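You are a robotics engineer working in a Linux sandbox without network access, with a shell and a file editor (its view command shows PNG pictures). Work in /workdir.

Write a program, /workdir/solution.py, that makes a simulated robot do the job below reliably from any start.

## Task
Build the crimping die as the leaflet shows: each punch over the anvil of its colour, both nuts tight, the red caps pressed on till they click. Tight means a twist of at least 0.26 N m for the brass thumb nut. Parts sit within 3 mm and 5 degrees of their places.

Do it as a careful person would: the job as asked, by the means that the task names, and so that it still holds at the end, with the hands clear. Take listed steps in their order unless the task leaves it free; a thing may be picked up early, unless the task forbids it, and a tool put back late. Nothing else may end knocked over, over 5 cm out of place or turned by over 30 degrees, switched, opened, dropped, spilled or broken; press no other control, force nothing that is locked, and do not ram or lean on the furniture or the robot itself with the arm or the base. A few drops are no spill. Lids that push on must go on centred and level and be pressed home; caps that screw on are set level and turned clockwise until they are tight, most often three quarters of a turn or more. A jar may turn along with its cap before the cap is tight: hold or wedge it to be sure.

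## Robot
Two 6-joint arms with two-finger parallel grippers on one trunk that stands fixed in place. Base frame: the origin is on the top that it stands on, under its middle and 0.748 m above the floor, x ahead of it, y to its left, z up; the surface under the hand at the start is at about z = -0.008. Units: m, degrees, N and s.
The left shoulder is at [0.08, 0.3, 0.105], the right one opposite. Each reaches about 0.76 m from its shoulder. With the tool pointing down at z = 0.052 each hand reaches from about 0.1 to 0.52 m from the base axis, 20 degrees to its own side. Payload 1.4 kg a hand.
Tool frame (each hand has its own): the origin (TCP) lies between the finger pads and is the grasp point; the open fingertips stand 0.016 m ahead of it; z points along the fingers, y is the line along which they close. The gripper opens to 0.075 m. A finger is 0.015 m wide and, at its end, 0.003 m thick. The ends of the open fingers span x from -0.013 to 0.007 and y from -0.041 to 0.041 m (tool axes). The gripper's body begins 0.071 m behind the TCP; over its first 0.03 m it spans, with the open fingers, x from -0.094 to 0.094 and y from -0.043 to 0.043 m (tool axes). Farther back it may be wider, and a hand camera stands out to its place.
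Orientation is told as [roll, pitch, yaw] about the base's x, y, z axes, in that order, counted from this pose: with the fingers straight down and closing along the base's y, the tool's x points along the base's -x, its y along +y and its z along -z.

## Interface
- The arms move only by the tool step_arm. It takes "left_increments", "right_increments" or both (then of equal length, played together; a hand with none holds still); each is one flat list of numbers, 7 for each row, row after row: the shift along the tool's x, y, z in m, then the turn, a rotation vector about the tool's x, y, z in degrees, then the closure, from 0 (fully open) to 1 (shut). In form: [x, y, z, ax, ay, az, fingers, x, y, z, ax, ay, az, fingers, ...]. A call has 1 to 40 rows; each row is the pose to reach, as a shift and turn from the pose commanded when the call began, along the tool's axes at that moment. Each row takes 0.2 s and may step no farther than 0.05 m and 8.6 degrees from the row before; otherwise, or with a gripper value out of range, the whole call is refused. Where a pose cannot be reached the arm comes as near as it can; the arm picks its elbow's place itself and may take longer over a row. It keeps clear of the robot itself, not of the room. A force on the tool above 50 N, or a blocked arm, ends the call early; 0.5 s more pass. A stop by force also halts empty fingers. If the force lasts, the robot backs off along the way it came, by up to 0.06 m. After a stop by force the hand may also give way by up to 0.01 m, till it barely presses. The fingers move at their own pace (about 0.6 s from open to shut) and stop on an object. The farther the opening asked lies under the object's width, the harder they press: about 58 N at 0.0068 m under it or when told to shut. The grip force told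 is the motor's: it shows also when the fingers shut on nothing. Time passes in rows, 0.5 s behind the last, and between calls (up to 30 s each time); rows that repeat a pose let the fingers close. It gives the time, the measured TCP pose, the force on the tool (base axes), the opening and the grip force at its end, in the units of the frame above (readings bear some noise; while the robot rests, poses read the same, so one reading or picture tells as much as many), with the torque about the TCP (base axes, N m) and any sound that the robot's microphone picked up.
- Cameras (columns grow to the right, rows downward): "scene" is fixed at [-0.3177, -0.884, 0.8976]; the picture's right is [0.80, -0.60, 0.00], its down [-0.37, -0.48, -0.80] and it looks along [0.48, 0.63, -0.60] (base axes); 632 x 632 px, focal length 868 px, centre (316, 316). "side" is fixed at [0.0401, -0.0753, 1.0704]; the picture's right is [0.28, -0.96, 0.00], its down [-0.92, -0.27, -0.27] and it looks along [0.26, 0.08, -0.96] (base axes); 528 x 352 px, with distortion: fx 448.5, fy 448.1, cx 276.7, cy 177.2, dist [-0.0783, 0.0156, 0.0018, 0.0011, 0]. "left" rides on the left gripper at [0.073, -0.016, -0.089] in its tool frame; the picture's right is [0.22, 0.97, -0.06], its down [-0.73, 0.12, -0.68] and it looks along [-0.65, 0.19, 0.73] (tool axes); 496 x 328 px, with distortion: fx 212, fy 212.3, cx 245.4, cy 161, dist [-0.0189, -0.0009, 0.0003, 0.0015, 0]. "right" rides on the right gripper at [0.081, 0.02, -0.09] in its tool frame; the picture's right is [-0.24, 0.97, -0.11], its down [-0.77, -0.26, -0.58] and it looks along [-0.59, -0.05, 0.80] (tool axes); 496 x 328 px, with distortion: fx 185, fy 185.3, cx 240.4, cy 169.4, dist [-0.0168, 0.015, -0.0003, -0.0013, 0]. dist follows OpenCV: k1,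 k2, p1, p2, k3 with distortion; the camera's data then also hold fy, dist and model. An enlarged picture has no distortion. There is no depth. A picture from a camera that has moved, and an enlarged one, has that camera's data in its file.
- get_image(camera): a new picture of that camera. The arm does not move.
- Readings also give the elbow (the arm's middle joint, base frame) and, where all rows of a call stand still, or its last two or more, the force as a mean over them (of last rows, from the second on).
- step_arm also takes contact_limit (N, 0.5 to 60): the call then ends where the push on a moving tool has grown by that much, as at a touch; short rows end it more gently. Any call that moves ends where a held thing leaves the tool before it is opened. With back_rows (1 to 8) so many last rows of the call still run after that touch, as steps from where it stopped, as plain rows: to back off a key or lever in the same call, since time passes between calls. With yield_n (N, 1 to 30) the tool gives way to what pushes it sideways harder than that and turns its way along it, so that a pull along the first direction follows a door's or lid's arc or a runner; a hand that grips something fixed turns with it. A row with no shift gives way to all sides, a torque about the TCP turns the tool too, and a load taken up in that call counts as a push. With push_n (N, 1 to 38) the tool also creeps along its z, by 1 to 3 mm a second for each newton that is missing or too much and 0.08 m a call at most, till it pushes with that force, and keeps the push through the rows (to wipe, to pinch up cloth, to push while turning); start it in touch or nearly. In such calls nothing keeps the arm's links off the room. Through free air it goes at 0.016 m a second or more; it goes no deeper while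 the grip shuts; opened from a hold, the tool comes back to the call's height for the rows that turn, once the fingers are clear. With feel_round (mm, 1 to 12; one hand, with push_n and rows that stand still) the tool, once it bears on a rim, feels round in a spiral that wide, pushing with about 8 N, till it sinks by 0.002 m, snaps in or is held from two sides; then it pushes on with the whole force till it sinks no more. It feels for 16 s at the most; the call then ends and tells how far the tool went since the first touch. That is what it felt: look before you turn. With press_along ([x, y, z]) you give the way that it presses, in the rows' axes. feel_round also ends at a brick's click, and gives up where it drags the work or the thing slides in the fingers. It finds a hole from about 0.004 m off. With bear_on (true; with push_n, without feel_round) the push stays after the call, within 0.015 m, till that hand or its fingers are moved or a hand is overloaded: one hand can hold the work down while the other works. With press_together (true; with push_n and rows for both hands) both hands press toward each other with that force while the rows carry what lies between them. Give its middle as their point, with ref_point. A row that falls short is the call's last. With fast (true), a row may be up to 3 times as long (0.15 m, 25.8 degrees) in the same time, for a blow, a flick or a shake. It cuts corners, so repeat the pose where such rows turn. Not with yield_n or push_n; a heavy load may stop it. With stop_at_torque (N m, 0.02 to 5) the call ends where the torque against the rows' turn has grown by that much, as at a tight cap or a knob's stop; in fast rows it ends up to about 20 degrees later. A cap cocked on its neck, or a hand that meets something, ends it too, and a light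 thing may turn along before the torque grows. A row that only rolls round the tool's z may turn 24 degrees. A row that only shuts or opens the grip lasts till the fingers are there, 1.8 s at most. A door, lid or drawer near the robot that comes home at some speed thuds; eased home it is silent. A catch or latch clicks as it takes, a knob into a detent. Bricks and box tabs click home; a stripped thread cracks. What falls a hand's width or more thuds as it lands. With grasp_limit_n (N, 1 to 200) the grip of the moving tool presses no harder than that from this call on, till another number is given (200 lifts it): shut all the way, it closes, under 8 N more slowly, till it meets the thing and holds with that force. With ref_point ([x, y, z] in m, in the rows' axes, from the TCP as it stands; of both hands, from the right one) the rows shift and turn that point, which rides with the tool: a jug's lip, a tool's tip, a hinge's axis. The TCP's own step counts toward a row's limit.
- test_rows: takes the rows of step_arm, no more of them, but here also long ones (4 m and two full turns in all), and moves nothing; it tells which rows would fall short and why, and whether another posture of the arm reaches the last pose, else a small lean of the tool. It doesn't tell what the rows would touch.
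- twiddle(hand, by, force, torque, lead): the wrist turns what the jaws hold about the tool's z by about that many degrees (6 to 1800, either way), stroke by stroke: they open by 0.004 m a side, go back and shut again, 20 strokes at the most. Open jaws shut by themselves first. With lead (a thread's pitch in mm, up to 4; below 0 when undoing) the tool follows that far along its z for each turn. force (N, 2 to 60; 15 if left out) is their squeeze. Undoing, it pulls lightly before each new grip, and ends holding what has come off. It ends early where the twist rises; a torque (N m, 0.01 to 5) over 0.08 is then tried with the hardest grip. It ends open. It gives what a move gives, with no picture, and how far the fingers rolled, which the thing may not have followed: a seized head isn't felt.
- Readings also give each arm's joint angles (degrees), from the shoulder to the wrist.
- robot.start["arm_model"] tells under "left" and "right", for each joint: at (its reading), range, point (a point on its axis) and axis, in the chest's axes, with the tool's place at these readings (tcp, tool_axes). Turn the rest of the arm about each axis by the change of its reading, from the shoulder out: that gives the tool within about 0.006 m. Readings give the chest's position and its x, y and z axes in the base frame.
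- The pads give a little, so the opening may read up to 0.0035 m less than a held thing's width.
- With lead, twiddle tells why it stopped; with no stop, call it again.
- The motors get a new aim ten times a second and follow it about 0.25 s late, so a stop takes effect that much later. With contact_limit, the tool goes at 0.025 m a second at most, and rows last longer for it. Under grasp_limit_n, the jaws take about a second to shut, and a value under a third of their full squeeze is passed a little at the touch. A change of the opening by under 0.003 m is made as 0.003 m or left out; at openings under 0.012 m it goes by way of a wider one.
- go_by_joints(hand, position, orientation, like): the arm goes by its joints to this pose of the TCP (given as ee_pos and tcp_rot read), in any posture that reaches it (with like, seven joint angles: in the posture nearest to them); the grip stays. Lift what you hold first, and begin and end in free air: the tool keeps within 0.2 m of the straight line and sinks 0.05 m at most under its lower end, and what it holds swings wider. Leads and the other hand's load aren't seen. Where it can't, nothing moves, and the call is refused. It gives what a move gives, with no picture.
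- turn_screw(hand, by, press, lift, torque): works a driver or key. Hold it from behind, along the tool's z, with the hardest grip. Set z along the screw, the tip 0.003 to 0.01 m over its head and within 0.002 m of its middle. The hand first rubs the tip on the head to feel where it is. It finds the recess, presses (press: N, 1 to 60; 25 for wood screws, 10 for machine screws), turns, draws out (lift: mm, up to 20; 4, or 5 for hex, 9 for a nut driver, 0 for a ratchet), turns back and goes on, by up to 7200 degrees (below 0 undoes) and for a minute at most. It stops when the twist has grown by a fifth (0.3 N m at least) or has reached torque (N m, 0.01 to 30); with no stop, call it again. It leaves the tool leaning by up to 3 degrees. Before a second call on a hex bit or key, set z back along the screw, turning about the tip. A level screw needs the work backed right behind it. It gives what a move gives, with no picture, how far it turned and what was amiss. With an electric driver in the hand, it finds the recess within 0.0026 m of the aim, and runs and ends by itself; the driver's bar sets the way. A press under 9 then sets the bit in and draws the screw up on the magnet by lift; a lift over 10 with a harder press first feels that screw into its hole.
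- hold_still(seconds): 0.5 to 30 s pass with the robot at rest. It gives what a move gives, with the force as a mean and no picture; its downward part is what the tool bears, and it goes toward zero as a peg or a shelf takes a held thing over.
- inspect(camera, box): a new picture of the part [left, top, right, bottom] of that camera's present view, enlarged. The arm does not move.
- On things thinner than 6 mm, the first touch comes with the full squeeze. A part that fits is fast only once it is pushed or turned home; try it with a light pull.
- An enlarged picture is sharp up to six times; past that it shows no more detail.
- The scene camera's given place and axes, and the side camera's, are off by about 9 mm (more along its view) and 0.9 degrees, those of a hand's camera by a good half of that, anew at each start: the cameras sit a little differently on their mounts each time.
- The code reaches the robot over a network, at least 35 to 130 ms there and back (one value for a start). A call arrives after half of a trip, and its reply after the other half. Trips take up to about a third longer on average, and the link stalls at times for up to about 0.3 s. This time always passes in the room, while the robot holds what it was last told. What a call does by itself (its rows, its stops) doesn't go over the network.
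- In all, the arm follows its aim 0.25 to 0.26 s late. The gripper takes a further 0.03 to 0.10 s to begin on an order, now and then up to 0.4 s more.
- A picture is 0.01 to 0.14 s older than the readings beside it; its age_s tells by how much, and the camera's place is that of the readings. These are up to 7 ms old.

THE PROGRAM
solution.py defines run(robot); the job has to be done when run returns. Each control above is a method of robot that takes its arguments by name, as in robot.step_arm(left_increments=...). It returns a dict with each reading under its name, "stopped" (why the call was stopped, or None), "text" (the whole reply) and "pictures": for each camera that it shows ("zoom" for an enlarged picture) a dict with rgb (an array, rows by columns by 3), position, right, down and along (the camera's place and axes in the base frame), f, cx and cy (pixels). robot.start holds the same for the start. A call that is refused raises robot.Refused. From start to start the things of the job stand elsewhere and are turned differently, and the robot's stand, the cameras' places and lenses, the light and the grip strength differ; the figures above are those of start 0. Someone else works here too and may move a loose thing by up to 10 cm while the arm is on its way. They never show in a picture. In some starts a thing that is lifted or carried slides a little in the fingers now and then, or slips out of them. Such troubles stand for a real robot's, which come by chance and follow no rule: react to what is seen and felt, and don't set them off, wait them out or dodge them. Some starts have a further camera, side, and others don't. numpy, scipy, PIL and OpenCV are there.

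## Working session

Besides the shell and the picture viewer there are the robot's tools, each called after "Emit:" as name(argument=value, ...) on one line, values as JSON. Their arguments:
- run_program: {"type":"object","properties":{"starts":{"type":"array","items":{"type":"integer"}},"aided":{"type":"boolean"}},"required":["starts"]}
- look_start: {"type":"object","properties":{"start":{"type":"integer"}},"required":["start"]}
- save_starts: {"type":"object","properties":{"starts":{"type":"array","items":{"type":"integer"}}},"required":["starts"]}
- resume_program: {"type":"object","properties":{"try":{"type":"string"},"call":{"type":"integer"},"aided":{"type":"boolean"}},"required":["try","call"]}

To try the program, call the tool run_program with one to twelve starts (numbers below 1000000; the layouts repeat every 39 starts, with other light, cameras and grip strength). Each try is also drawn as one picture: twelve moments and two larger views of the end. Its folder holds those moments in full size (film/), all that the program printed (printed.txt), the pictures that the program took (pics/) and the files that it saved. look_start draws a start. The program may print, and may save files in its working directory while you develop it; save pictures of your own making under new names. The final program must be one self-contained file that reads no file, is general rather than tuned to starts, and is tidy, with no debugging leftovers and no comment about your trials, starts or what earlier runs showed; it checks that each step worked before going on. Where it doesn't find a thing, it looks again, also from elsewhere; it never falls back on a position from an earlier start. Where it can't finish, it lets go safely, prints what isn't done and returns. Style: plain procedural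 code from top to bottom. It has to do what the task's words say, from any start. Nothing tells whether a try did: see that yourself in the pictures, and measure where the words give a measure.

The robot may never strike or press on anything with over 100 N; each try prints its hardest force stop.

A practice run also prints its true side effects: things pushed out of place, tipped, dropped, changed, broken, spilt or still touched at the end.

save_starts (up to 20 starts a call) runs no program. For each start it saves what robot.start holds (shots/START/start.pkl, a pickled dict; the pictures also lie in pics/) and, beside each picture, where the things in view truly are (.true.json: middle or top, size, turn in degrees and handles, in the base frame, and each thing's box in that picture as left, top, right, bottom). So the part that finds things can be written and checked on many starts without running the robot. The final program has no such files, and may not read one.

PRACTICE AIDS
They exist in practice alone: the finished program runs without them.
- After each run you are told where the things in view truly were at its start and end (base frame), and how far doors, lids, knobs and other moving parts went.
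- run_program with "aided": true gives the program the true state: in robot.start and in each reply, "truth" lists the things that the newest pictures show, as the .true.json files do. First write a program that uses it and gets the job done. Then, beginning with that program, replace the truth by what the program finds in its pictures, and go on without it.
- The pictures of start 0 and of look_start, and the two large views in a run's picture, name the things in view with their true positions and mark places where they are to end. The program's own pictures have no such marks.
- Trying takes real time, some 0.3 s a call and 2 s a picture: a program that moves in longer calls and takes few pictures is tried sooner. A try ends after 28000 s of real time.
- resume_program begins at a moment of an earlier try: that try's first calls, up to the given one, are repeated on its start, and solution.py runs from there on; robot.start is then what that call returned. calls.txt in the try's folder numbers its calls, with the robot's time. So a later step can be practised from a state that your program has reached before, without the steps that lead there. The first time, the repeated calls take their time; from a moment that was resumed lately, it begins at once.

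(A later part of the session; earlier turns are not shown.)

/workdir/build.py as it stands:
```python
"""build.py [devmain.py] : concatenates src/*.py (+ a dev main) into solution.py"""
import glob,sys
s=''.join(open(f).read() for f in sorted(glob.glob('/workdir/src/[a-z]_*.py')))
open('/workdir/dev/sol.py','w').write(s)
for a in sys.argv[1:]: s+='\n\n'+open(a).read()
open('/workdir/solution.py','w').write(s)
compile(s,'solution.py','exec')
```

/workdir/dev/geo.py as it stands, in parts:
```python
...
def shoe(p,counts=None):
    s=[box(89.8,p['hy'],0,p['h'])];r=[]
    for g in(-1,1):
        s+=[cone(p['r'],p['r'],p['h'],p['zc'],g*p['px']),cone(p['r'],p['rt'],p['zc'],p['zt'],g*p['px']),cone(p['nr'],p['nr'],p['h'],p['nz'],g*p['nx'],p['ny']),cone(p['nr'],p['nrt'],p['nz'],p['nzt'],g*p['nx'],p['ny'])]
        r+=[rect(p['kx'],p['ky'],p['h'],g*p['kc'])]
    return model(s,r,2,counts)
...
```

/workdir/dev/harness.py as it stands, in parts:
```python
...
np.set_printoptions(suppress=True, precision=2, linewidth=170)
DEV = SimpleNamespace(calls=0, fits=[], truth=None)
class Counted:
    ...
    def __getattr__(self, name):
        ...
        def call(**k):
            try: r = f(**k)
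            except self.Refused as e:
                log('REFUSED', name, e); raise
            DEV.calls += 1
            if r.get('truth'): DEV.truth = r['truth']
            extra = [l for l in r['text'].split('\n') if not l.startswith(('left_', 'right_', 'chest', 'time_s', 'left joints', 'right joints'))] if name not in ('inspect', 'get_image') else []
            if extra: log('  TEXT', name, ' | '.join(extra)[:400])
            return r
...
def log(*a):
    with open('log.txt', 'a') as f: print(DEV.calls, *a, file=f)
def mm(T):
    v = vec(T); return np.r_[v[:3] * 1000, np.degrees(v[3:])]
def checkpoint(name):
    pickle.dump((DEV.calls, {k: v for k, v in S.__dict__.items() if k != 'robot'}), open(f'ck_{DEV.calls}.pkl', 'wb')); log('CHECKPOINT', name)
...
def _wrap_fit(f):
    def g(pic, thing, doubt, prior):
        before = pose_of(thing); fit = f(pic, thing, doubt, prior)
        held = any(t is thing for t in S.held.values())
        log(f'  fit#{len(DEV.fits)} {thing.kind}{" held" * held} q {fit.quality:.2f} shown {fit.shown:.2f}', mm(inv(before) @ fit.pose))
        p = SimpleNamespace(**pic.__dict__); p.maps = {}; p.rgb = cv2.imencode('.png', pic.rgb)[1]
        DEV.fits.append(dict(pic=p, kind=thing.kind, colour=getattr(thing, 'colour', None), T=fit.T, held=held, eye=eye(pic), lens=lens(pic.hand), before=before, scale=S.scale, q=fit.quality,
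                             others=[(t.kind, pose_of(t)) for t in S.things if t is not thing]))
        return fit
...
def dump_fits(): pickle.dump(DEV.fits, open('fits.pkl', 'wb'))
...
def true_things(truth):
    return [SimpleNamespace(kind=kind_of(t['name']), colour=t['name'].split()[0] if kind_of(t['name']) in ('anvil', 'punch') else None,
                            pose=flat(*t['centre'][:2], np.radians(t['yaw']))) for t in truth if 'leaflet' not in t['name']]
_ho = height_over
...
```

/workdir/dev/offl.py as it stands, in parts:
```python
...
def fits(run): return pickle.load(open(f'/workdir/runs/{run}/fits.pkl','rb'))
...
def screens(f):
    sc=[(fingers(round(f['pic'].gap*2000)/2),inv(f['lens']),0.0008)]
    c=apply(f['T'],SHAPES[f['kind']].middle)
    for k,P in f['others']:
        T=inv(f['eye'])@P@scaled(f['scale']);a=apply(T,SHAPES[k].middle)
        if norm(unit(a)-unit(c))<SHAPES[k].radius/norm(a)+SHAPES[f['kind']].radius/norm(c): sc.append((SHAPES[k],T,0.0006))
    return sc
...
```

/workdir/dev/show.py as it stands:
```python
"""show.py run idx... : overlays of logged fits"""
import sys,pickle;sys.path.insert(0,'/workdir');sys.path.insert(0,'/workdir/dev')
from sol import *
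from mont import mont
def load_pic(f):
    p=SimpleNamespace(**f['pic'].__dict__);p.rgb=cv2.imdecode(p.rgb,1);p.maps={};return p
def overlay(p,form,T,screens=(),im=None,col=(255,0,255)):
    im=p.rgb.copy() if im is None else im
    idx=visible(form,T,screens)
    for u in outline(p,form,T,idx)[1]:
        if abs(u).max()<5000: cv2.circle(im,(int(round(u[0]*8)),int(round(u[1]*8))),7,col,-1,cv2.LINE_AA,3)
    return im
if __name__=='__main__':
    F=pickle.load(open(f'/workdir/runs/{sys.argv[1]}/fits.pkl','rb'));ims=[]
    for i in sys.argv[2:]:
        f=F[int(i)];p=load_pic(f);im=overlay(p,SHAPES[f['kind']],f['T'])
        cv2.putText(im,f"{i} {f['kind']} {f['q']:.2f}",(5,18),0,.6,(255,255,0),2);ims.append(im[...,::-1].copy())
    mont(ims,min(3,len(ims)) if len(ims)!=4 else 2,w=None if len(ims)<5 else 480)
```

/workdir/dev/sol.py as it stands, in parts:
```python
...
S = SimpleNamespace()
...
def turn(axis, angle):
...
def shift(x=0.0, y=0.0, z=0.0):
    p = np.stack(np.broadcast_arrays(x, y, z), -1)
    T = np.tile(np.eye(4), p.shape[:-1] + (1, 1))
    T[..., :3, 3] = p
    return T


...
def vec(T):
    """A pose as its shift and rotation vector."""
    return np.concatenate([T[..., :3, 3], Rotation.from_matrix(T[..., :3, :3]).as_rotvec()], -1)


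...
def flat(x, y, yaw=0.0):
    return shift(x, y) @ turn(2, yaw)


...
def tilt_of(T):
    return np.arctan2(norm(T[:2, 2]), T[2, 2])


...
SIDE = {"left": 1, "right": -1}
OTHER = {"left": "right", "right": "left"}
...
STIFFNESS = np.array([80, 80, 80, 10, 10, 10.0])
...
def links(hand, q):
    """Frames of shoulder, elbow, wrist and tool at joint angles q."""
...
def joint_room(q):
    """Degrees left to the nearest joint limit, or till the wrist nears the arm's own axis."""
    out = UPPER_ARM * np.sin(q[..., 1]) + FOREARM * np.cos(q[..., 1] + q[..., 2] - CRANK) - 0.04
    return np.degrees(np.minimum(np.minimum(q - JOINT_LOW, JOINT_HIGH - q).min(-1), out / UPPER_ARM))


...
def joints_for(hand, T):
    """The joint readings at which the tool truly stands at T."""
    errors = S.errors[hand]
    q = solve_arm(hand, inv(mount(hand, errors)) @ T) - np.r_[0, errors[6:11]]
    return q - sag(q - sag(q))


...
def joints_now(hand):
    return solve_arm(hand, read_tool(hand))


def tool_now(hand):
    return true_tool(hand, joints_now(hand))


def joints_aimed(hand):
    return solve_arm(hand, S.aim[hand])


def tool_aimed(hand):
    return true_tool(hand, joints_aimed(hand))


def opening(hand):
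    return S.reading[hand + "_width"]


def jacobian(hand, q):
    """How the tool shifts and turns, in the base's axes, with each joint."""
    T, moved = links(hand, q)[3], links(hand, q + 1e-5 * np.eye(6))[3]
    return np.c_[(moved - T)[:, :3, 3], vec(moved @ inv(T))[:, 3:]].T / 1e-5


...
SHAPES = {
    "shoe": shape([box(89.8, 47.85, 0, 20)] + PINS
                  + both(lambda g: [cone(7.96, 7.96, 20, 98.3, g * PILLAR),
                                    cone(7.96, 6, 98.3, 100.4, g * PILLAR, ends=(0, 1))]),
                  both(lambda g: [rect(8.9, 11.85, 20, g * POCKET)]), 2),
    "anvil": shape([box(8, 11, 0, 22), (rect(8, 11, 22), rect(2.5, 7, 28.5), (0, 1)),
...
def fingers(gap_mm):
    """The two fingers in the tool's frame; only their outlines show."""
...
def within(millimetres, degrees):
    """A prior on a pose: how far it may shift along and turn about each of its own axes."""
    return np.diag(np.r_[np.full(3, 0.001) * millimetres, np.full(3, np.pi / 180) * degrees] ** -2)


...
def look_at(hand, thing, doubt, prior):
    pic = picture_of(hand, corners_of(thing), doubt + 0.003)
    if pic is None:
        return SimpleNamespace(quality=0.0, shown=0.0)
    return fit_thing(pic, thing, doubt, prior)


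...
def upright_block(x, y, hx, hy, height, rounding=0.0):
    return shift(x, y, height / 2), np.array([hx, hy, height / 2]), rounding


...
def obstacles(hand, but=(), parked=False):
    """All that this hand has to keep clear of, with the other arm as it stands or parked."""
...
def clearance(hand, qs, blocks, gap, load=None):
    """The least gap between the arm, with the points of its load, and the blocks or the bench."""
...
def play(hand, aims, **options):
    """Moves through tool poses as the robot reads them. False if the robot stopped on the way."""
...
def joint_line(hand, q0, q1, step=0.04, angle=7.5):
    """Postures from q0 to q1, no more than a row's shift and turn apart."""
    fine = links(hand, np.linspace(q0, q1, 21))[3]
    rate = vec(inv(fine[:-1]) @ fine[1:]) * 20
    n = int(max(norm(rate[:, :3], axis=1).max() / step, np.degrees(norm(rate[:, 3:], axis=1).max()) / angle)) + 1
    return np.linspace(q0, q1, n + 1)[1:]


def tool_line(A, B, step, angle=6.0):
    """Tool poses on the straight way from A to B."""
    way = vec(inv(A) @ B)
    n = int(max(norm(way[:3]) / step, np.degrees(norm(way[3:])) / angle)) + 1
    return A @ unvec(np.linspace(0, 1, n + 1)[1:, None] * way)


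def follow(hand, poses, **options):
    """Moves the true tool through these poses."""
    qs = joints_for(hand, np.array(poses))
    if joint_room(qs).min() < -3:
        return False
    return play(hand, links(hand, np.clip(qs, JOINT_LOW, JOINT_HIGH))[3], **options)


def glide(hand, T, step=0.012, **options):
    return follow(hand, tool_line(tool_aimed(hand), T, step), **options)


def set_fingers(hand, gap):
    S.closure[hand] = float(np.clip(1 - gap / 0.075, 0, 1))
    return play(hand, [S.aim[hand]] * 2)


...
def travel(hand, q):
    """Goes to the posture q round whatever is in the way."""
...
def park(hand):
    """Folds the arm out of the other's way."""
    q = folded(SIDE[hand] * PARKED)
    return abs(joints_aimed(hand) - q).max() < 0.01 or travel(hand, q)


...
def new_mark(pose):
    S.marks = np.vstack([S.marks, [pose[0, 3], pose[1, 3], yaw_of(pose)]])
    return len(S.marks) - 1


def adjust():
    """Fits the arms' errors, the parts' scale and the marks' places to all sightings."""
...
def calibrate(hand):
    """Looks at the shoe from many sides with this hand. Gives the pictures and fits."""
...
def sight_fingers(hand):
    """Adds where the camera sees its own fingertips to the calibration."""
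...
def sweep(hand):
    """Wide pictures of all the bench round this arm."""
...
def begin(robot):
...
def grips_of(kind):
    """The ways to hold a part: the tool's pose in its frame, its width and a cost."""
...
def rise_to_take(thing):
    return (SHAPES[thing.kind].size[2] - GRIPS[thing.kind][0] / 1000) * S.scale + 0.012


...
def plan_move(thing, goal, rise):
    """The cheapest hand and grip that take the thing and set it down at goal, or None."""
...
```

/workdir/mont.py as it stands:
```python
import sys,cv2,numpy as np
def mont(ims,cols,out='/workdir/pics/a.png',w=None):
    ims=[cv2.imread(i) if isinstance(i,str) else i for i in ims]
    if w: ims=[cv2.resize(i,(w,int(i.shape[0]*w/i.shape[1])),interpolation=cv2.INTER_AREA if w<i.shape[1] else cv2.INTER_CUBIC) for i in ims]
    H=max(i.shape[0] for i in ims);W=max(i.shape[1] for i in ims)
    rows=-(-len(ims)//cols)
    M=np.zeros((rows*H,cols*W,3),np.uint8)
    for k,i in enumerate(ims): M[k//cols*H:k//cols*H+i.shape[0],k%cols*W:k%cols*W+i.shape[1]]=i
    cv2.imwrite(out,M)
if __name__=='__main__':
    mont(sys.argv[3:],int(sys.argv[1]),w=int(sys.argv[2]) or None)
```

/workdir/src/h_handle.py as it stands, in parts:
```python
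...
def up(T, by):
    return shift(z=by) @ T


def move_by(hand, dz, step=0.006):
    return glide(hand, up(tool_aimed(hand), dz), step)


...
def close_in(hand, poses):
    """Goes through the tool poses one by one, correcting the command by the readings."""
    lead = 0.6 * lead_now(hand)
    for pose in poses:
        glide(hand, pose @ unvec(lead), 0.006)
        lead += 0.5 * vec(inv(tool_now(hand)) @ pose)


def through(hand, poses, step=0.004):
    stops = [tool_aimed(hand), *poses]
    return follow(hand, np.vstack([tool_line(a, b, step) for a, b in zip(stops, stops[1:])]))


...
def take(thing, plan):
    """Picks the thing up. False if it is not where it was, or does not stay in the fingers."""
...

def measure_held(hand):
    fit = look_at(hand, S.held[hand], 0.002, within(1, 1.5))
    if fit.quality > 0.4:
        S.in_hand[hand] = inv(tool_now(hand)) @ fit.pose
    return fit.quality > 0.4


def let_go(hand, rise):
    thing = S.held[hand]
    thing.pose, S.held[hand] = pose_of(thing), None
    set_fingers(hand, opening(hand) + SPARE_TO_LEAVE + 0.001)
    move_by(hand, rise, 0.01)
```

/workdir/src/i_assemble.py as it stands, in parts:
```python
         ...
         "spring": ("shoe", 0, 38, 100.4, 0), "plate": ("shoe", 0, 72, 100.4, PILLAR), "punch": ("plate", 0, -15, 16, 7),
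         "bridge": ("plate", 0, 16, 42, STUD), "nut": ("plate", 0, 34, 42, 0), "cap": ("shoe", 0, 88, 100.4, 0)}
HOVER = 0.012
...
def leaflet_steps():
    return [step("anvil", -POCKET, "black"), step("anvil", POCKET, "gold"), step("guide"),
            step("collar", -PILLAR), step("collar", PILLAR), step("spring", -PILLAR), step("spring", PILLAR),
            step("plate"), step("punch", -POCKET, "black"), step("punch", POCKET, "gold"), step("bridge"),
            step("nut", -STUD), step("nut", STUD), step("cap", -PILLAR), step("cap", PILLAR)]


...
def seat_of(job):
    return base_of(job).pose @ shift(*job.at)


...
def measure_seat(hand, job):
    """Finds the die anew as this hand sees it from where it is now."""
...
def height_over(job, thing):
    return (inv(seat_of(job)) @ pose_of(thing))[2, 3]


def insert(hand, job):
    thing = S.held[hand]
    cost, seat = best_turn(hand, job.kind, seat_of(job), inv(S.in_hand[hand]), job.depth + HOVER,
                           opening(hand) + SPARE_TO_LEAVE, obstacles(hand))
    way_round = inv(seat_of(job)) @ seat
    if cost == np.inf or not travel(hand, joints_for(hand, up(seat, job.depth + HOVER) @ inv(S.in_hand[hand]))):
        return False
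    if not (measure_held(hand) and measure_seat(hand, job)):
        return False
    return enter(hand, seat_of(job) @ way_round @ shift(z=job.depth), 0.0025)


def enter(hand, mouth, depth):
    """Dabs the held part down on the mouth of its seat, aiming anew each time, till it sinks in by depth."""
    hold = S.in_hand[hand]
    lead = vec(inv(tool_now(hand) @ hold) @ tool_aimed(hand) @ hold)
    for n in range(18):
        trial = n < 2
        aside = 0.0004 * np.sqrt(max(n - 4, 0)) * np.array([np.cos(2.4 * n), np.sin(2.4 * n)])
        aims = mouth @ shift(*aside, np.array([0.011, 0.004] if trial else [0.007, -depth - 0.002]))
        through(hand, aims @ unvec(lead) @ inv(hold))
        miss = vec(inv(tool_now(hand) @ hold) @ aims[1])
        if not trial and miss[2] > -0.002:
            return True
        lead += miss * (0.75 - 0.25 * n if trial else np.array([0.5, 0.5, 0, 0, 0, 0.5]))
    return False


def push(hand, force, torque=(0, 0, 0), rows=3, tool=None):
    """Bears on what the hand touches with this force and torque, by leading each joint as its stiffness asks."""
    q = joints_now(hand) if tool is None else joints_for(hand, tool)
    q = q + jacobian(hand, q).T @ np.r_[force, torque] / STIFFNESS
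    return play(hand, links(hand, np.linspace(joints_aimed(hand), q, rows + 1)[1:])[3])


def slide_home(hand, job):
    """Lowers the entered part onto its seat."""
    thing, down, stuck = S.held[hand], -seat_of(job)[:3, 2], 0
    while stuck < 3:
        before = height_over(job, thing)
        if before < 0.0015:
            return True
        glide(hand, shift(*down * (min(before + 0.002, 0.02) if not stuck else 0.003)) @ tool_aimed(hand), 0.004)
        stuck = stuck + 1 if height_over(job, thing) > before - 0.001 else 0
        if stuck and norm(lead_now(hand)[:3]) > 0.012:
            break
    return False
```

View /workdir/pics/a.png

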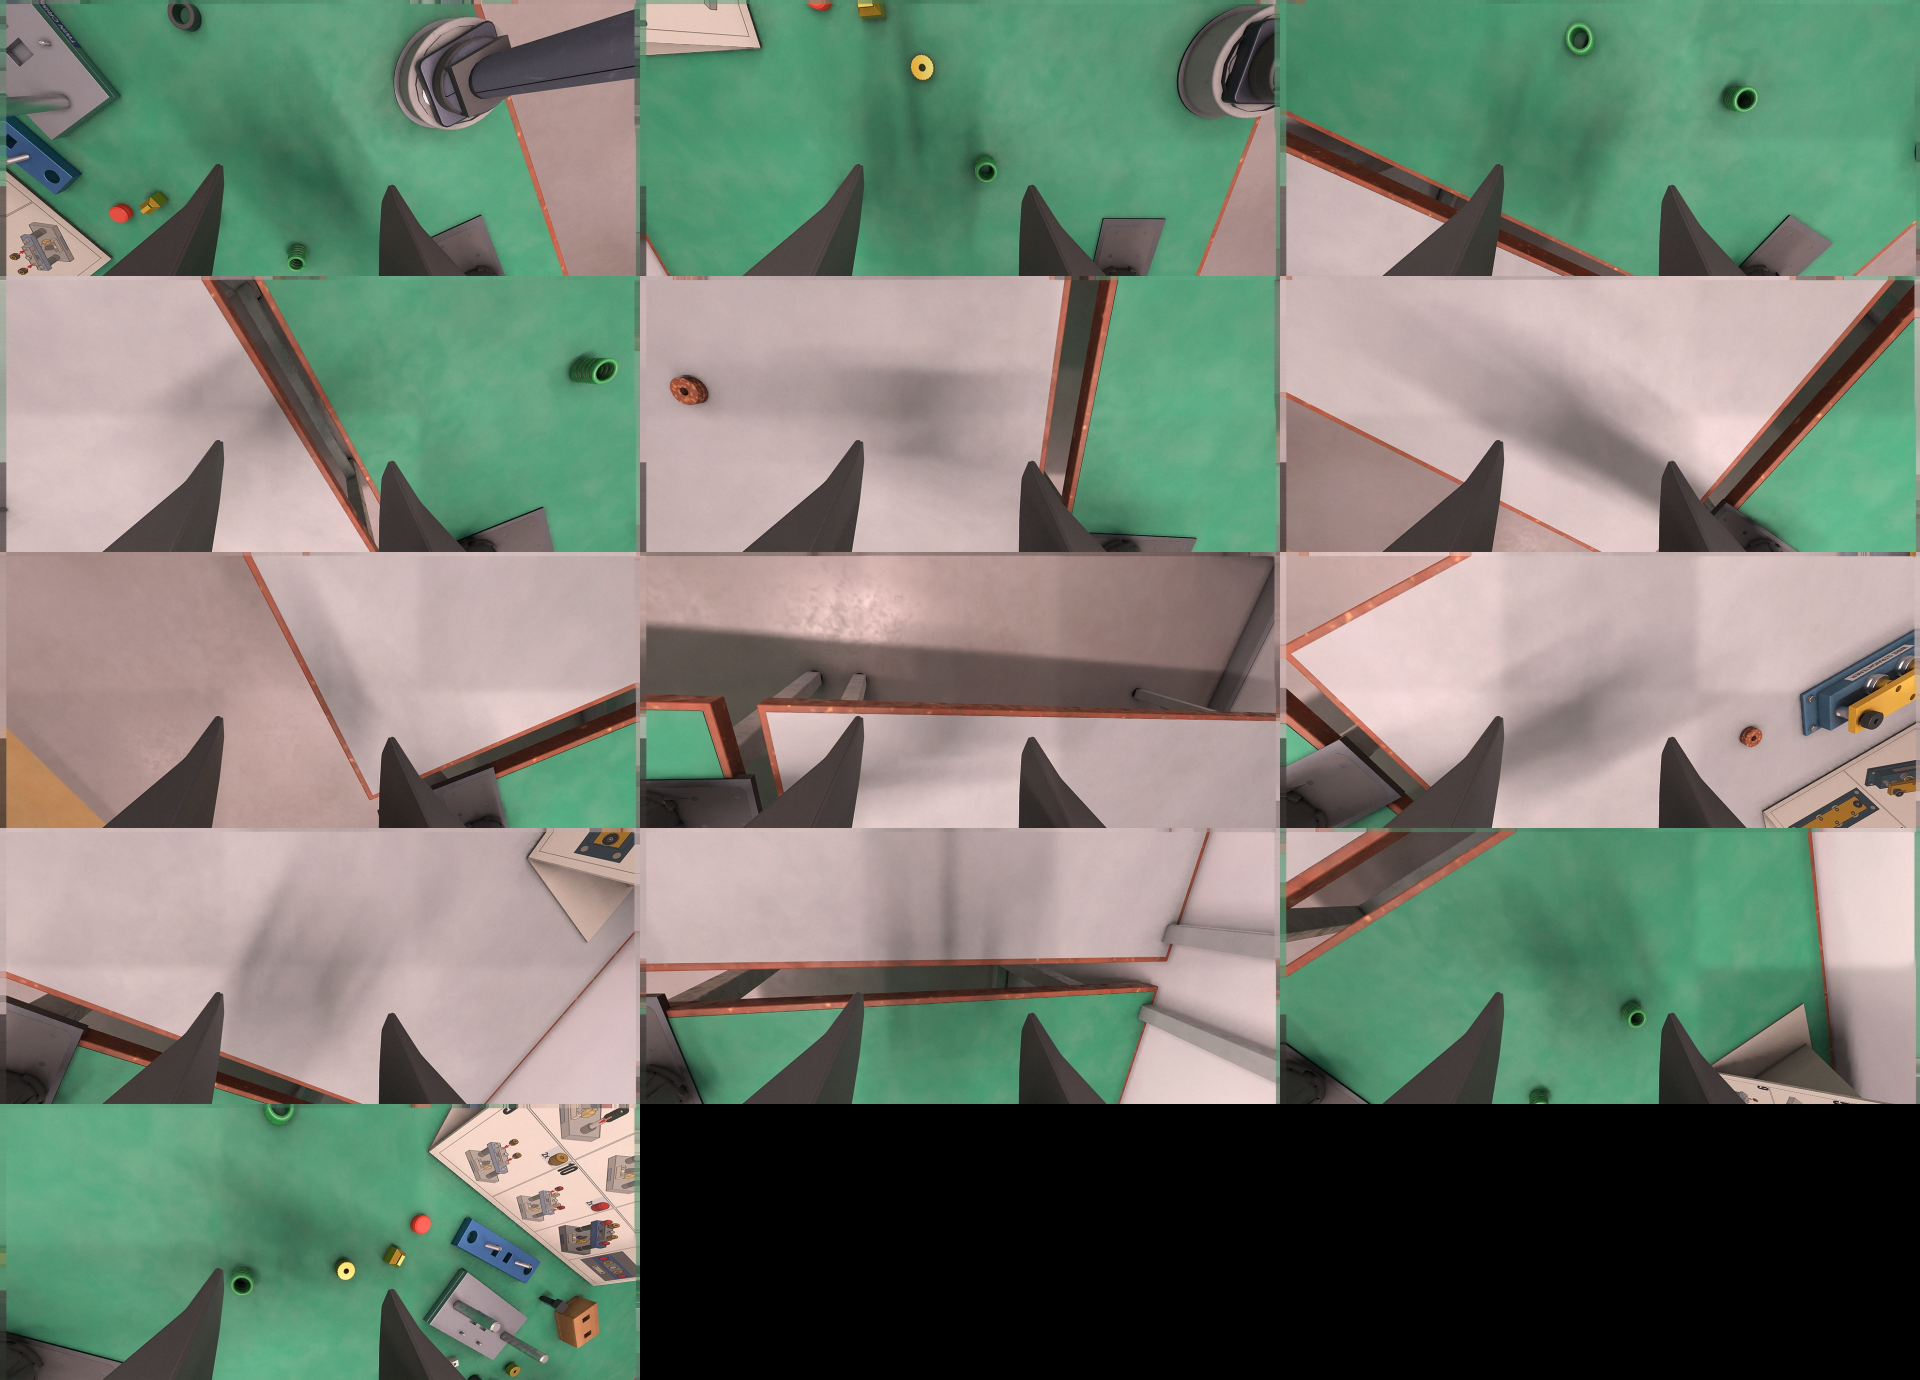

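```bash
cd /workdir; python3 - <<'E'
import re
p='src/i_assemble.py';s=open(p).read()
s=s.replace('"cap": ("shoe", 0, 88, 100.4, 0)','"cap": ("shoe", 0, 92, 100.4, 0)')
s=s.replace('''    return enter(hand, seat_of(job) @ way_round @ shift(z=job.depth), 0.0025)
''','''    return enter(hand, seat_of(job) @ way_round @ shift(z=job.depth), 0.001 if job.kind == "cap" else 0.0025)
''')
s=s.replace('''[0.007, -depth - 0.002]))''','''[0.007, -0.0045]))''').replace("if not trial and miss[2] > -0.002:","if not trial and miss[2] > depth - 0.0045:")
a=s.index('def push(');b=s.index('def slide_home')
s=s[:a]+'''def push(hand, newtons):
    """Bears straight down on what the hand touches, by leading each joint as its stiffness asks."""
    q = joints_now(hand)
    q = q - jacobian(hand, q)[2] * newtons / STIFFNESS
    return play(hand, links(hand, joint_line(hand, joints_aimed(hand), q, 0.004, 1.5))[3])


'''+s[b:]
s+='''

def press_on(hand):
    """Presses the held cap harder and harder till it is heard to click."""
    for newtons in (4, 8, 12, 16, 20, 24, 28, 32, 36, 40):
        push(hand, newtons)
        if "heard: snap" in S.reading["text"]:
            break
    clicked = "heard: snap" in S.reading["text"]
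    push(hand, 0)
    return clicked


def plan_strokes(nut):
    """The hand and the clockwise row of tool poses that turn the nut farthest in one grip."""
    options, count = [], 48
    for hand in SIDE:
        blocks = obstacles(hand, [nut], parked=True)
        for grip in grips_of("nut"):
            tools = nut.pose @ turn(2, -np.arange(count) * 2 * np.pi / count) @ grip.tool
            qs = joints_for(hand, tools)
            good = (joint_room(qs) > 3) & (joint_room(joints_for(hand, up(tools, 0.026))) > 0)
            good[good] = clearance(hand, qs[good], blocks, grip.width + 0.011) > 0.002 if good.any() else []
            joined = good & np.roll(good, -1) & (norm(np.roll(qs, -1, 0) - qs, axis=1) < 0.5)
            for first in np.flatnonzero(joined & ~np.roll(joined, 1)):
                length = np.argmin(np.roll(joined, -first))
                options.append((length / (1 + 0.1 * grip.cost), hand, np.roll(tools, -first, 0)[:length + 1]))
    return max(options, key=lambda option: option[0])[1:] if options else (None, None)


def twist(hand):
    return S.reading[hand + "_ft_torque"][2]


def tighten(job):
    """Runs the nut down its stud stroke by stroke, then draws it tight."""
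    nut = job.thing
    hand, stroke = plan_strokes(nut)
    if hand is None or not park(OTHER[hand]):
        return False
    wide = grips_of("nut")[0].width + 0.011
    stroke = inv(nut.pose) @ stroke
    S.closure[hand] = 1 - wide / 0.075
    if not (travel(hand, joints_for(hand, up(nut.pose @ stroke[0], 0.026))) and measure_seat(hand, job)):
        return False
    stroke = seat_of(job) @ shift(z=0.001) @ stroke
    close_in(hand, up(stroke[0], np.array([0.021, 0.006, 0])))
    lift = (tool_aimed(hand) - stroke[0])[2, 3]
    stroke, turned, idle = up(stroke, lift), 0, 0.1
    while turned < 10 * 48:
        set_fingers(hand, 0)
        ran = follow(hand, stroke[1:], stop_at_torque=0.15)
        log('   stroke', ran, len(stroke), twist(hand), opening(hand), mm(inv(seat_of(job)) @ tool_now(hand))[:3])
        if not ran or twist(hand) > 0.3:
            break
        turned, idle = turned + len(stroke) - 1, twist(hand)
        set_fingers(hand, wide)
        follow(hand, stroke[-2::-1])
        log('   back', twist(hand))
    k = norm(vec(inv(stroke) @ tool_now(hand))[:, 3:], axis=1).argmin()
    set_fingers(hand, wide)
    log('   open', twist(hand))
    through(hand, stroke[k::-1], 0.02)
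    glide(hand, stroke[1])
    idle = twist(hand)
    log('   idle', idle)
    set_fingers(hand, 0)
    for pose in np.vstack([tool_line(a, b, 1, 2.6) for a, b in zip(stroke[1:8], stroke[2:9])]):
        follow(hand, [pose])
        log('   draw', twist(hand), np.degrees(joints_now(hand)[5]))
        if twist(hand) > idle + 0.42:
            break
    tight = twist(hand) > idle + 0.36
    push(hand, 0)
    set_fingers(hand, wide)
    move_by(hand, 0.026)
    return tight
'''
open(p,'w').write(s)
p='src/h_handle.py';s=open(p).read()
a=s.index('def measure_held');b=s.index('def let_go')
s=s[:a]+'''def measure_held(hand):
    fit = look_at(hand, S.held[hand], 0.003, within(1, 1.5))
    if fit.quality > 0.4:
        S.in_hand[hand] = inv(tool_now(hand)) @ fit.pose
    return fit.quality > 0.4


'''+s[b:]
open(p,'w').write(s)
p='dev/harness.py';s=open(p).read()
s=s.replace("if r.get('truth'): DEV.truth = r['truth']","""if r.get('truth'):
                DEV.truth = r['truth']
                for t in r['truth']: DEV.seen[(t['name'], tuple(t['centre']))] = (DEV.calls, t)""")
s=s.replace("DEV = SimpleNamespace(calls=0, fits=[], truth=None)","DEV = SimpleNamespace(calls=0, fits=[], truth=None, seen={})")
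s=s.replace("for t in truth if 'leaflet' not in t['name']]","for t in truth if 'leaflet' not in t['name'] and 'wooden' not in t['name'] and 'stand' not in t['name']]")
s=s.replace("others=[(t.kind","truth=DEV.truth, call=DEV.calls, others=[(t.kind")
open(p,'w').write(s)
E
cat > dev/m_full.py <<'E'
def run(robot):
    t0=time.time()
    begin(Counted(robot))
    for t in robot.start['truth']: DEV.seen[(t['name'], tuple(t['centre']))] = (0, t)
    pics=sweep('left')+sweep('right')
    truth=[t for n,t in DEV.seen.values()]
    t=[t for t in truth if t['name']=='die shoe'][0]
    S.shoe=SimpleNamespace(kind='shoe',colour=None,pose=flat(*t['centre'][:2],np.radians(t['yaw'])));S.things=[S.shoe];new_mark(S.shoe.pose)
    V=[]
    for h in ('right','left'):
        park(OTHER[h]);V+=calibrate(h);park(h);sight_fingers(h)
    r=adjust()
    for p,f in V: p.maps={}
    pickle.dump(dict(S={k:v for k,v in S.__dict__.items() if k!='robot'},start=robot.start,pics=pics,V=V,truth=truth),open('data.pkl','wb'))
    del pics,V
    T=true_things(truth);sh=[t for t in T if t.kind=='shoe'][0]
    off=DEV.off=S.off=shift(*(S.shoe.pose-sh.pose)[:3,3])
    for t in T: t.pose=off@t.pose
    S.things=[S.shoe]+[t for t in T if t is not sh]
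    S.unexplored=[(off@flat(*t['centre'][:2],np.radians(t['yaw']))@shift(z=t['size'][2]/2),np.array(t['size'])/2,0) for t in truth if 'wooden' in t['name']]+[upright_block(1.6,0,1,2,0.3)]
    log([t for t in truth if 'wooden' in t['name'] or 'leafl' in t['name']],len(T))
    S.steps=leaflet_steps();checkpoint('surveyed');out=''
    try:
      for job in S.steps:
        for attempt in range(2):
            c=[t for t in S.things if t.kind==job.kind and t.colour==job.colour and not any(j.thing is t for j in S.steps)]
            p,t=min([(plan_move(t,seat_of(job),job.depth+HOVER),t) for t in c],key=lambda r:r[0].cost if r[0] else 1e9)
            if not p: print(out,'no plan',job.kind);return
            log('JOB',job.kind,job.colour,p.hand,p.cost,p.grip.width,180-np.degrees(tilt_of(p.grip.tool)));hand=p.hand
            if take(t,p): break
            if S.held[hand]: print(out,'lost',job.kind,S.stop);return
            set_fingers(hand,0.075);move_by(hand,0.04)
            c=[x for cam in ('scene',hand) for x in true_things(S.robot.get_image(camera=cam)['truth']) if x.kind==job.kind and x.colour==job.colour]
            t.pose=off@min(c,key=lambda x:norm((x.pose-t.pose)[:2,3])).pose;out+='(moved)'
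        else: print(out,'take failed',job.kind);return
        log('width',opening(hand),S.reading[hand+'_finger_force'])
        if not insert(hand,job): print(out,'insert failed',job.kind,getattr(S,'stop',''));return
        if job.kind=='cap': ok=press_on(hand)
        elif job.kind=='nut': ok=move_by(hand,-0.002)
        else: ok=slide_home(hand,job)
        out+=' %.1f'%(1000*height_over(job,t))
        if not ok: print(out,'not home',job.kind,getattr(S,'stop',''));return
        let_go(hand,max(job.depth+HOVER,rise_to_take(t)));job.thing=t
        t.pose=seat_of(job)@shift(z=0.004*(job.kind=='nut'))
        f=look_at(hand,t,0.002,within(2,2));f.quality and log('   seat',mm(inv(seat_of(job))@f.pose)[:3])
        t.pose=f.pose if job.kind=='plate' and f.quality>.5 else seat_of(job)
        checkpoint(job.kind)
        if job.kind=='nut':
            if not tighten(job): print(out,'not tight');return
            checkpoint('tight')
      print(out,'done',round(time.time()-t0),round(S.reading['time_s']))
      park('left');park('right')
    finally: dump_fits()
E
python3 build.py dev/harness.py dev/m_full.py
```

```text
(no output)
```

Emit:
run_program(starts=[1,2,3,4], aided=true)

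```text
start 1: the program ran to its end; ended at 251 s after 296 calls; force stops 0; side effects: die anvil gold is still touched; picture: runs/025_start1/film.png
truly, at the start (base frame, m): die shoe middle [0.149, 0.11, 0.04], turned 175.0 degrees; black anvil middle [0.384, 0.182, 0.008], turned -22.0 degrees; black punch middle [0.298, -0.089, 0.012], turned 85.0 degrees; gold anvil middle [0.38, 0.32, 0.008], turned 135.0 degrees; gold punch middle [0.468, -0.019, 0.012], turned -158.0 degrees; white terminal guide middle [0.153, 0.463, 0.001], turned 13.0 degrees; stop collar middle [0.041, -0.102, 0.001], turned -3.0 degrees; green die spring middle [0.274, 0.356, 0.009], turned -45.0 degrees; stop collar middle [0.337, 0.093, 0.001], turned 33.0 degrees; green die spring middle [0.468, 0.36, 0.009], turned -30.0 degrees; blue punch plate middle [0.233, -0.064, 0.013], turned 99.0 degrees; clamp bridge middle [0.216, -0.266, 0.006], turned 143.0 degrees; brass thumb nut middle [0.405, 0.294, 0.001], turned -59.0 degrees; red pillar cap middle [0.466, -0.139, 0.0], turned 119.0 degrees; brass thumb nut middle [0.373, 0.022, 0.001], turned -16.0 degrees; red pillar cap middle [0.445, -0.295, 0.0], turned -8.0 degrees
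truly, at the end (base frame, m): die shoe middle [0.149, 0.11, 0.04], turned 175.0 degrees; black anvil middle [0.162, 0.109, 0.019], turned 173.0 degrees; black punch middle [0.298, -0.089, 0.012], turned 85.0 degrees; gold anvil middle [0.132, 0.112, 0.027], turned 175.0 degrees; gold punch middle [0.468, -0.019, 0.012], turned -158.0 degrees; white terminal guide middle [0.153, 0.463, 0.001], turned 13.0 degrees; stop collar middle [0.041, -0.102, 0.001], turned -3.0 degrees; green die spring middle [0.274, 0.356, 0.009], turned -45.0 degrees; stop collar middle [0.337, 0.093, 0.001], turned 33.0 degrees; green die spring middle [0.468, 0.36, 0.009], turned -30.0 degrees; blue punch plate middle [0.233, -0.064, 0.013], turned 99.0 degrees; clamp bridge middle [0.216, -0.266, 0.006], turned 143.0 degrees; brass thumb nut middle [0.405, 0.294, 0.001], turned -59.0 degrees; red pillar cap middle [0.466, -0.139, 0.0], turned 119.0 degrees; brass thumb nut middle [0.373, 0.022, 0.001], turned -16.0 degrees; red pillar cap middle [0.445, -0.295, 0.0], turned -8.0 degrees
 -1.3 insert failed anvil

start 2: the program ran to its end; ended at 214 s after 273 calls; force stops 0; side effects: die anvil black is still touched; picture: runs/025_start2/film.png
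truly, at the start (base frame, m): die shoe middle [0.3, 0.069, 0.045], turned -89.0 degrees; black anvil middle [0.382, 0.086, 0.013], turned -54.0 degrees; black punch middle [0.39, 0.171, 0.017], turned -66.0 degrees; gold anvil middle [0.308, 0.31, 0.013], turned -63.0 degrees; gold punch middle [0.303, -0.183, 0.017], turned 114.0 degrees; white terminal guide middle [0.429, 0.146, 0.006], turned 92.0 degrees; stop collar middle [0.22, 0.101, 0.006], turned -74.0 degrees; green die spring middle [0.507, 0.45, 0.014], turned 77.0 degrees; stop collar middle [0.152, 0.328, 0.006], turned -122.0 degrees; green die spring middle [0.228, 0.235, 0.014], turned -170.0 degrees; blue punch plate middle [0.473, 0.329, 0.018], turned 112.0 degrees; clamp bridge middle [0.114, 0.067, 0.011], turned -63.0 degrees; brass thumb nut middle [0.245, -0.135, 0.006], turned 170.0 degrees; red pillar cap middle [0.336, 0.393, 0.004], turned 5.0 degrees; brass thumb nut middle [0.207, -0.245, 0.006], turned 75.0 degrees; red pillar cap middle [0.131, -0.114, 0.004], turned 29.0 degrees
truly, at the end (base frame, m): die shoe middle [0.3, 0.069, 0.045], turned -89.0 degrees; black anvil middle [0.298, 0.081, 0.032], turned -91.0 degrees; black punch middle [0.39, 0.171, 0.017], turned -66.0 degrees; gold anvil middle [0.308, 0.31, 0.013], turned -63.0 degrees; gold punch middle [0.303, -0.183, 0.017], turned 114.0 degrees; white terminal guide middle [0.429, 0.146, 0.006], turned 92.0 degrees; stop collar middle [0.22, 0.101, 0.006], turned -74.0 degrees; green die spring middle [0.507, 0.45, 0.014], turned 77.0 degrees; stop collar middle [0.152, 0.328, 0.006], turned -122.0 degrees; green die spring middle [0.228, 0.235, 0.014], turned -170.0 degrees; blue punch plate middle [0.473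, 0.329, 0.018], turned 112.0 degrees; clamp bridge middle [0.114, 0.067, 0.011], turned -63.0 degrees; brass thumb nut middle [0.245, -0.135, 0.006], turned 170.0 degrees; red pillar cap middle [0.336, 0.393, 0.004], turned 5.0 degrees; brass thumb nut middle [0.207, -0.245, 0.006], turned 75.0 degrees; red pillar cap middle [0.131, -0.114, 0.004], turned 29.0 degrees
 insert failed anvil

start 3: the program ran to its end; ended at 219 s after 271 calls; force stops 0; side effects: die anvil black is still touched; picture: runs/025_start3/film.png
truly, at the start (base frame, m): die shoe middle [0.224, -0.073, 0.045], turned -148.0 degrees; black anvil middle [0.317, 0.291, 0.013], turned 56.0 degrees; black punch middle [0.405, 0.014, 0.017], turned -73.0 degrees; gold anvil middle [0.353, 0.074, 0.013], turned 50.0 degrees; gold punch middle [0.273, -0.271, 0.017], turned -174.0 degrees; white terminal guide middle [0.258, 0.423, 0.006], turned -139.0 degrees; stop collar middle [0.302, 0.192, 0.006], turned 169.0 degrees; green die spring middle [0.308, 0.062, 0.014], turned -85.0 degrees; stop collar middle [0.371, 0.297, 0.006], turned 172.0 degrees; green die spring middle [0.475, 0.408, 0.014], turned -33.0 degrees; blue punch plate middle [0.463, 0.09, 0.018], turned 89.0 degrees; clamp bridge middle [0.432, -0.396, 0.011], turned 119.0 degrees; brass thumb nut middle [0.24, 0.076, 0.006], turned -109.0 degrees; red pillar cap middle [0.524, -0.288, 0.005], turned -72.0 degrees; brass thumb nut middle [0.168, 0.113, 0.006], turned -14.0 degrees; red pillar cap middle [0.151, -0.248, 0.005], turned 141.0 degrees
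truly, at the end (base frame, m): die shoe middle [0.224, -0.073, 0.045], turned -148.0 degrees; black anvil middle [0.234, -0.065, 0.031], turned 31.0 degrees; black punch middle [0.405, 0.014, 0.017], turned -73.0 degrees; gold anvil middle [0.353, 0.074, 0.013], turned 50.0 degrees; gold punch middle [0.273, -0.271, 0.017], turned -174.0 degrees; white terminal guide middle [0.258, 0.423, 0.006], turned -139.0 degrees; stop collar middle [0.302, 0.192, 0.006], turned 169.0 degrees; green die spring middle [0.308, 0.062, 0.014], turned -85.0 degrees; stop collar middle [0.371, 0.297, 0.006], turned 172.0 degrees; green die spring middle [0.475, 0.408, 0.014], turned -33.0 degrees; blue punch plate middle [0.463, 0.09, 0.018], turned 89.0 degrees; clamp bridge middle [0.432, -0.396, 0.011], turned 119.0 degrees; brass thumb nut middle [0.24, 0.076, 0.006], turned -109.0 degrees; red pillar cap middle [0.524, -0.288, 0.005], turned -72.0 degrees; brass thumb nut middle [0.168, 0.113, 0.006], turned -14.0 degrees; red pillar cap middle [0.151, -0.248, 0.005], turned 141.0 degrees
 insert failed anvil

start 4: the program ran to its end; ended at 233 s after 293 calls; force stops 0; side effects: die anvil gold is still touched; picture: runs/025_start4/film.png
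truly, at the start (base frame, m): die shoe middle [0.223, 0.025, 0.042], turned -76.0 degrees; black anvil middle [0.162, 0.413, 0.007], turned 60.0 degrees; black punch middle [0.289, -0.187, 0.011], turned -80.0 degrees; gold anvil middle [0.138, -0.063, 0.007], turned -11.0 degrees; gold punch middle [0.323, -0.058, 0.011], turned 40.0 degrees; white terminal guide middle [0.047, -0.153, 0.0], turned 175.0 degrees; stop collar middle [0.111, 0.047, 0.0], turned -165.0 degrees; green die spring middle [0.195, 0.207, 0.008], turned -156.0 degrees; stop collar middle [0.216, -0.337, 0.0], turned -72.0 degrees; green die spring middle [0.351, 0.184, 0.008], turned -45.0 degrees; blue punch plate middle [0.377, 0.009, 0.012], turned -81.0 degrees; clamp bridge middle [0.386, 0.413, 0.005], turned 165.0 degrees; brass thumb nut middle [0.36, -0.292, 0.0], turned -20.0 degrees; red pillar cap middle [0.078, 0.098, -0.002], turned 32.0 degrees; brass thumb nut middle [0.186, -0.183, 0.0], turned 19.0 degrees; red pillar cap middle [0.295, 0.314, -0.002], turned 177.0 degrees
truly, at the end (base frame, m): die shoe middle [0.223, 0.025, 0.042], turned -76.0 degrees; black anvil middle [0.219, 0.038, 0.019], turned 105.0 degrees; black punch middle [0.289, -0.187, 0.011], turned -80.0 degrees; gold anvil middle [0.228, 0.007, 0.027], turned -76.0 degrees; gold punch middle [0.323, -0.058, 0.011], turned 40.0 degrees; white terminal guide middle [0.047, -0.153, 0.0], turned 175.0 degrees; stop collar middle [0.111, 0.047, 0.0], turned -165.0 degrees; green die spring middle [0.195, 0.207, 0.008], turned -156.0 degrees; stop collar middle [0.216, -0.337, 0.0], turned -72.0 degrees; green die spring middle [0.351, 0.184, 0.008], turned -45.0 degrees; blue punch plate middle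 [0.377, 0.009, 0.012], turned -81.0 degrees; clamp bridge middle [0.386, 0.413, 0.005], turned 165.0 degrees; brass thumb nut middle [0.36, -0.292, 0.0], turned -20.0 degrees; red pillar cap middle [0.078, 0.098, -0.002], turned 32.0 degrees; brass thumb nut middle [0.186, -0.183, 0.0], turned 19.0 degrees; red pillar cap middle [0.295, 0.314, -0.002], turned 177.0 degrees
 -1.0 insert failed anvil
```

```bash
cd /workdir; for i in 1 2 3 4; do echo == $i; grep -v "^[0-9]*    at" runs/025_start$i/log.txt | cut -c1-230; grep "   at" runs/025_start$i/log.txt | tail -18 | head -5; done
```

```text
== 1
244 [] 16
244 CHECKPOINT surveyed
244 JOB anvil black left 1.6291154545353956 0.0151955267925699 0.0
246   fit#0 anvil q 0.69 shown 1.00 [ 0.66  0.83 -1.09 -0.31 -0.14  0.5 ]
252   fit#1 anvil held q 0.61 shown 0.82 [ 0.22  0.66 -0.26 -0.12 -0.9   1.86]
253 width 0.0144 50.4
256   fit#2 anvil held q 0.57 shown 0.83 [ 0.05  0.95 -0.17  1.39 -0.52 -0.61]
257   fit#3 shoe q 0.91 shown 0.82 [ 0.06  1.62  0.35  0.16 -0.   -0.25]
258   fit#4 shoe q 0.61 shown 0.05 [-0.1   0.08  0.01  0.01  0.    0.01]
265   fit#5 anvil q 0.61 shown 0.76 [ 1.95 -1.3   0.03 -0.85 -3.19 -1.68]
265    seat [ 1.95 -1.3   0.03]
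265 CHECKPOINT anvil
265 JOB anvil gold left 2.0858506536951666 0.02089384933978361 7.0
267   fit#6 anvil q 0.71 shown 0.99 [ 0.31  1.17 -0.2  -0.02 -0.38 -0.11]
273   fit#7 anvil held q 0.78 shown 0.73 [ 1.74  0.24 -0.97  0.46 -0.55  0.35]
274 width 0.0198 49.7
276   fit#8 anvil held q 0.78 shown 0.50 [ 0.7  -0.37  0.36 -0.8  -1.64 -0.45]
277   fit#9 shoe q 0.90 shown 0.57 [ 0.87 -0.13  0.09  0.05 -0.09 -0.04]
278   fit#10 shoe q 0.87 shown 0.21 [ 0.07  0.05  0.18  0.01  0.01 -0.02]
279    at [-0.97 -0.07 12.83] lag 0.6 [0.2, 0.7, 0.2]
280    at [-0.89  0.24 12.42] lag 1.1 [1.4, 0.1, 0.7]
281    at [-0.42 -0.34  6.43] lag 4.0 [1.2, -1.1, 4.9]
282    at [-0.19 -0.03  6.34] lag 3.9 [0.1, -0.4, 3.8]
283    at [ 0.44 -0.19  6.43] lag 4.0 [0.7, -2.1, 5.0]
== 2
242 [] 16
242 CHECKPOINT surveyed
242 JOB anvil black left 1.5600739063375153 0.015201616182749518 0.0
244   fit#0 anvil q 0.66 shown 1.00 [ 0.51 -0.53 -0.03 -0.14  0.2  -0.45]
250   fit#1 anvil held q 0.60 shown 0.70 [-0.47  0.71 -0.37 -0.14 -0.81  2.  ]
251 width 0.0143 59.3
253   fit#2 anvil held q 0.54 shown 0.69 [ 0.06  0.86 -0.07  1.11 -0.36 -1.04]
254   fit#3 shoe q 0.91 shown 0.87 [ 0.58 -0.32  0.96 -0.05 -0.03 -0.16]
255   fit#4 shoe q 0.57 shown 0.05 [ 0.1  -0.05 -0.02  0.   -0.   -0.  ]
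256    at [-1.12 -1.16  9.22] lag -0.1 [-1.8, 2.2, 0.7]
257    at [-0.12  1.01 12.64] lag 1.6 [-0.3, 1.1, -0.4]
258    at [0.69 2.   6.28] lag 4.2 [0.1, -0.6, 2.7]
259    at [-1.04 -0.45  5.82] lag 3.8 [4.1, -3.2, 4.1]
260    at [0.7  0.21 5.94] lag 3.9 [0.8, 0.0, 1.7]
== 3
240 [] 16
240 CHECKPOINT surveyed
240 JOB anvil black left 1.4715475566304201 0.01485839057339701 0.0
242   fit#0 anvil q 0.62 shown 1.00 [-0.47  0.9  -0.44 -0.21  0.12 -0.3 ]
248   fit#1 anvil held q 0.53 shown 0.81 [ 0.38  0.03 -0.54 -0.27 -0.78  1.26]
249 width 0.014 60.0
251   fit#2 anvil held q 0.57 shown 0.81 [-0.19  1.05 -0.7   0.85  0.05 -0.44]
252   fit#3 shoe q 0.94 shown 0.95 [ 0.    0.34  0.83  0.06 -0.06  0.07]
253   fit#4 shoe q 0.83 shown 0.05 [-0.04  0.11  0.03 -0.01 -0.   -0.  ]
254    at [-1.87  0.42 11.6 ] lag -0.5 [0.7, 0.5, -0.1]
255    at [-2.05 -0.48 10.21] lag -1.8 [1.3, -1.3, 0.1]
256    at [-1.62  0.28  5.1 ] lag 1.0 [-0.9, 0.5, 0.4]
257    at [-1.21  0.43  5.6 ] lag 1.5 [-0.6, 0.1, 0.0]
258    at [-0.31  0.57  5.39] lag 1.2 [1.2, -2.2, 2.2]
== 4
240 [] 16
240 CHECKPOINT surveyed
240 JOB anvil black left 1.520159561972425 0.016501950613751676 0.0
242   fit#0 anvil q 0.63 shown 1.00 [-0.6  -0.16  0.2   0.02  0.53  0.65]
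248   fit#1 anvil held q 0.53 shown 0.72 [-0.04  0.19 -0.58 -0.04 -1.19  0.32]
249 width 0.0155 59.2
251   fit#2 anvil held q 0.57 shown 0.72 [ 0.11  0.76  0.36  1.7  -0.64 -0.87]
252   fit#3 shoe q 0.90 shown 0.95 [-0.1   0.78  0.43  0.11 -0.04  0.13]
253   fit#4 shoe q 0.63 shown 0.06 [ 0.13 -0.07 -0.05 -0.   -0.   -0.02]
260   fit#5 anvil q 0.53 shown 0.68 [ 0.07 -0.56 -1.18  0.06 -1.03 -0.  ]
260    seat [ 0.07 -0.56 -1.18]
260 CHECKPOINT anvil
260 JOB anvil gold right 1.962998914722986 0.022690182093908554 7.0
264   fit#6 anvil q 0.86 shown 1.00 [-0.16  0.13 -0.45 -0.23 -0.58  0.68]
270   fit#7 anvil held q 0.82 shown 0.83 [ 1.41 -0.46  1.   -0.56 -2.2  -0.72]
271 width 0.0218 59.1
273   fit#8 anvil held q 0.76 shown 0.59 [ 0.57  0.3  -1.02  0.85  0.89  0.58]
274   fit#9 shoe q 0.83 shown 0.71 [ 1.69  1.3   0.25  0.15  0.15 -0.39]
275   fit#10 shoe q 0.80 shown 0.17 [ 0.12 -0.03 -0.08 -0.04 -0.08 -0.03]
276    at [-1.49  0.64 11.67] lag -0.9 [-0.4, 1.3, 0.7]
277    at [-0.15  2.34 11.72] lag -1.3 [-0.7, 1.2, -0.6]
278    at [-0.21  1.1   7.32] lag 2.5 [0.5, 2.0, 3.1]
279    at [-0.17  0.01  7.32] lag 2.5 [0.6, 3.0, 2.7]
280    at [0.59 0.13 7.24] lag 2.4 [-0.1, 1.4, 4.0]
```

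```bash
cd /workdir; cat > /tmp/a.py <<'E'
import sys;sys.path[:0]=['/workdir/dev']
from offl import *
ims=[]
for r,i in ((1,2),(1,8),(2,2),(3,2),(4,8),(4,7)):
    f=fits(f'025_start{r}')[i];p=load_pic(f);ims.append(overlay(p,SHAPES[f['kind']],f['T'],screens(f))[...,::-1])
    overlay(p,fingers(round(p.gap*2000)/2),inv(f['lens']),im=ims[-1][...,::-1],col=(0,255,255))
mont(ims,3,w=660)
E
python3 /tmp/a.py
```

```text
(no output)
```

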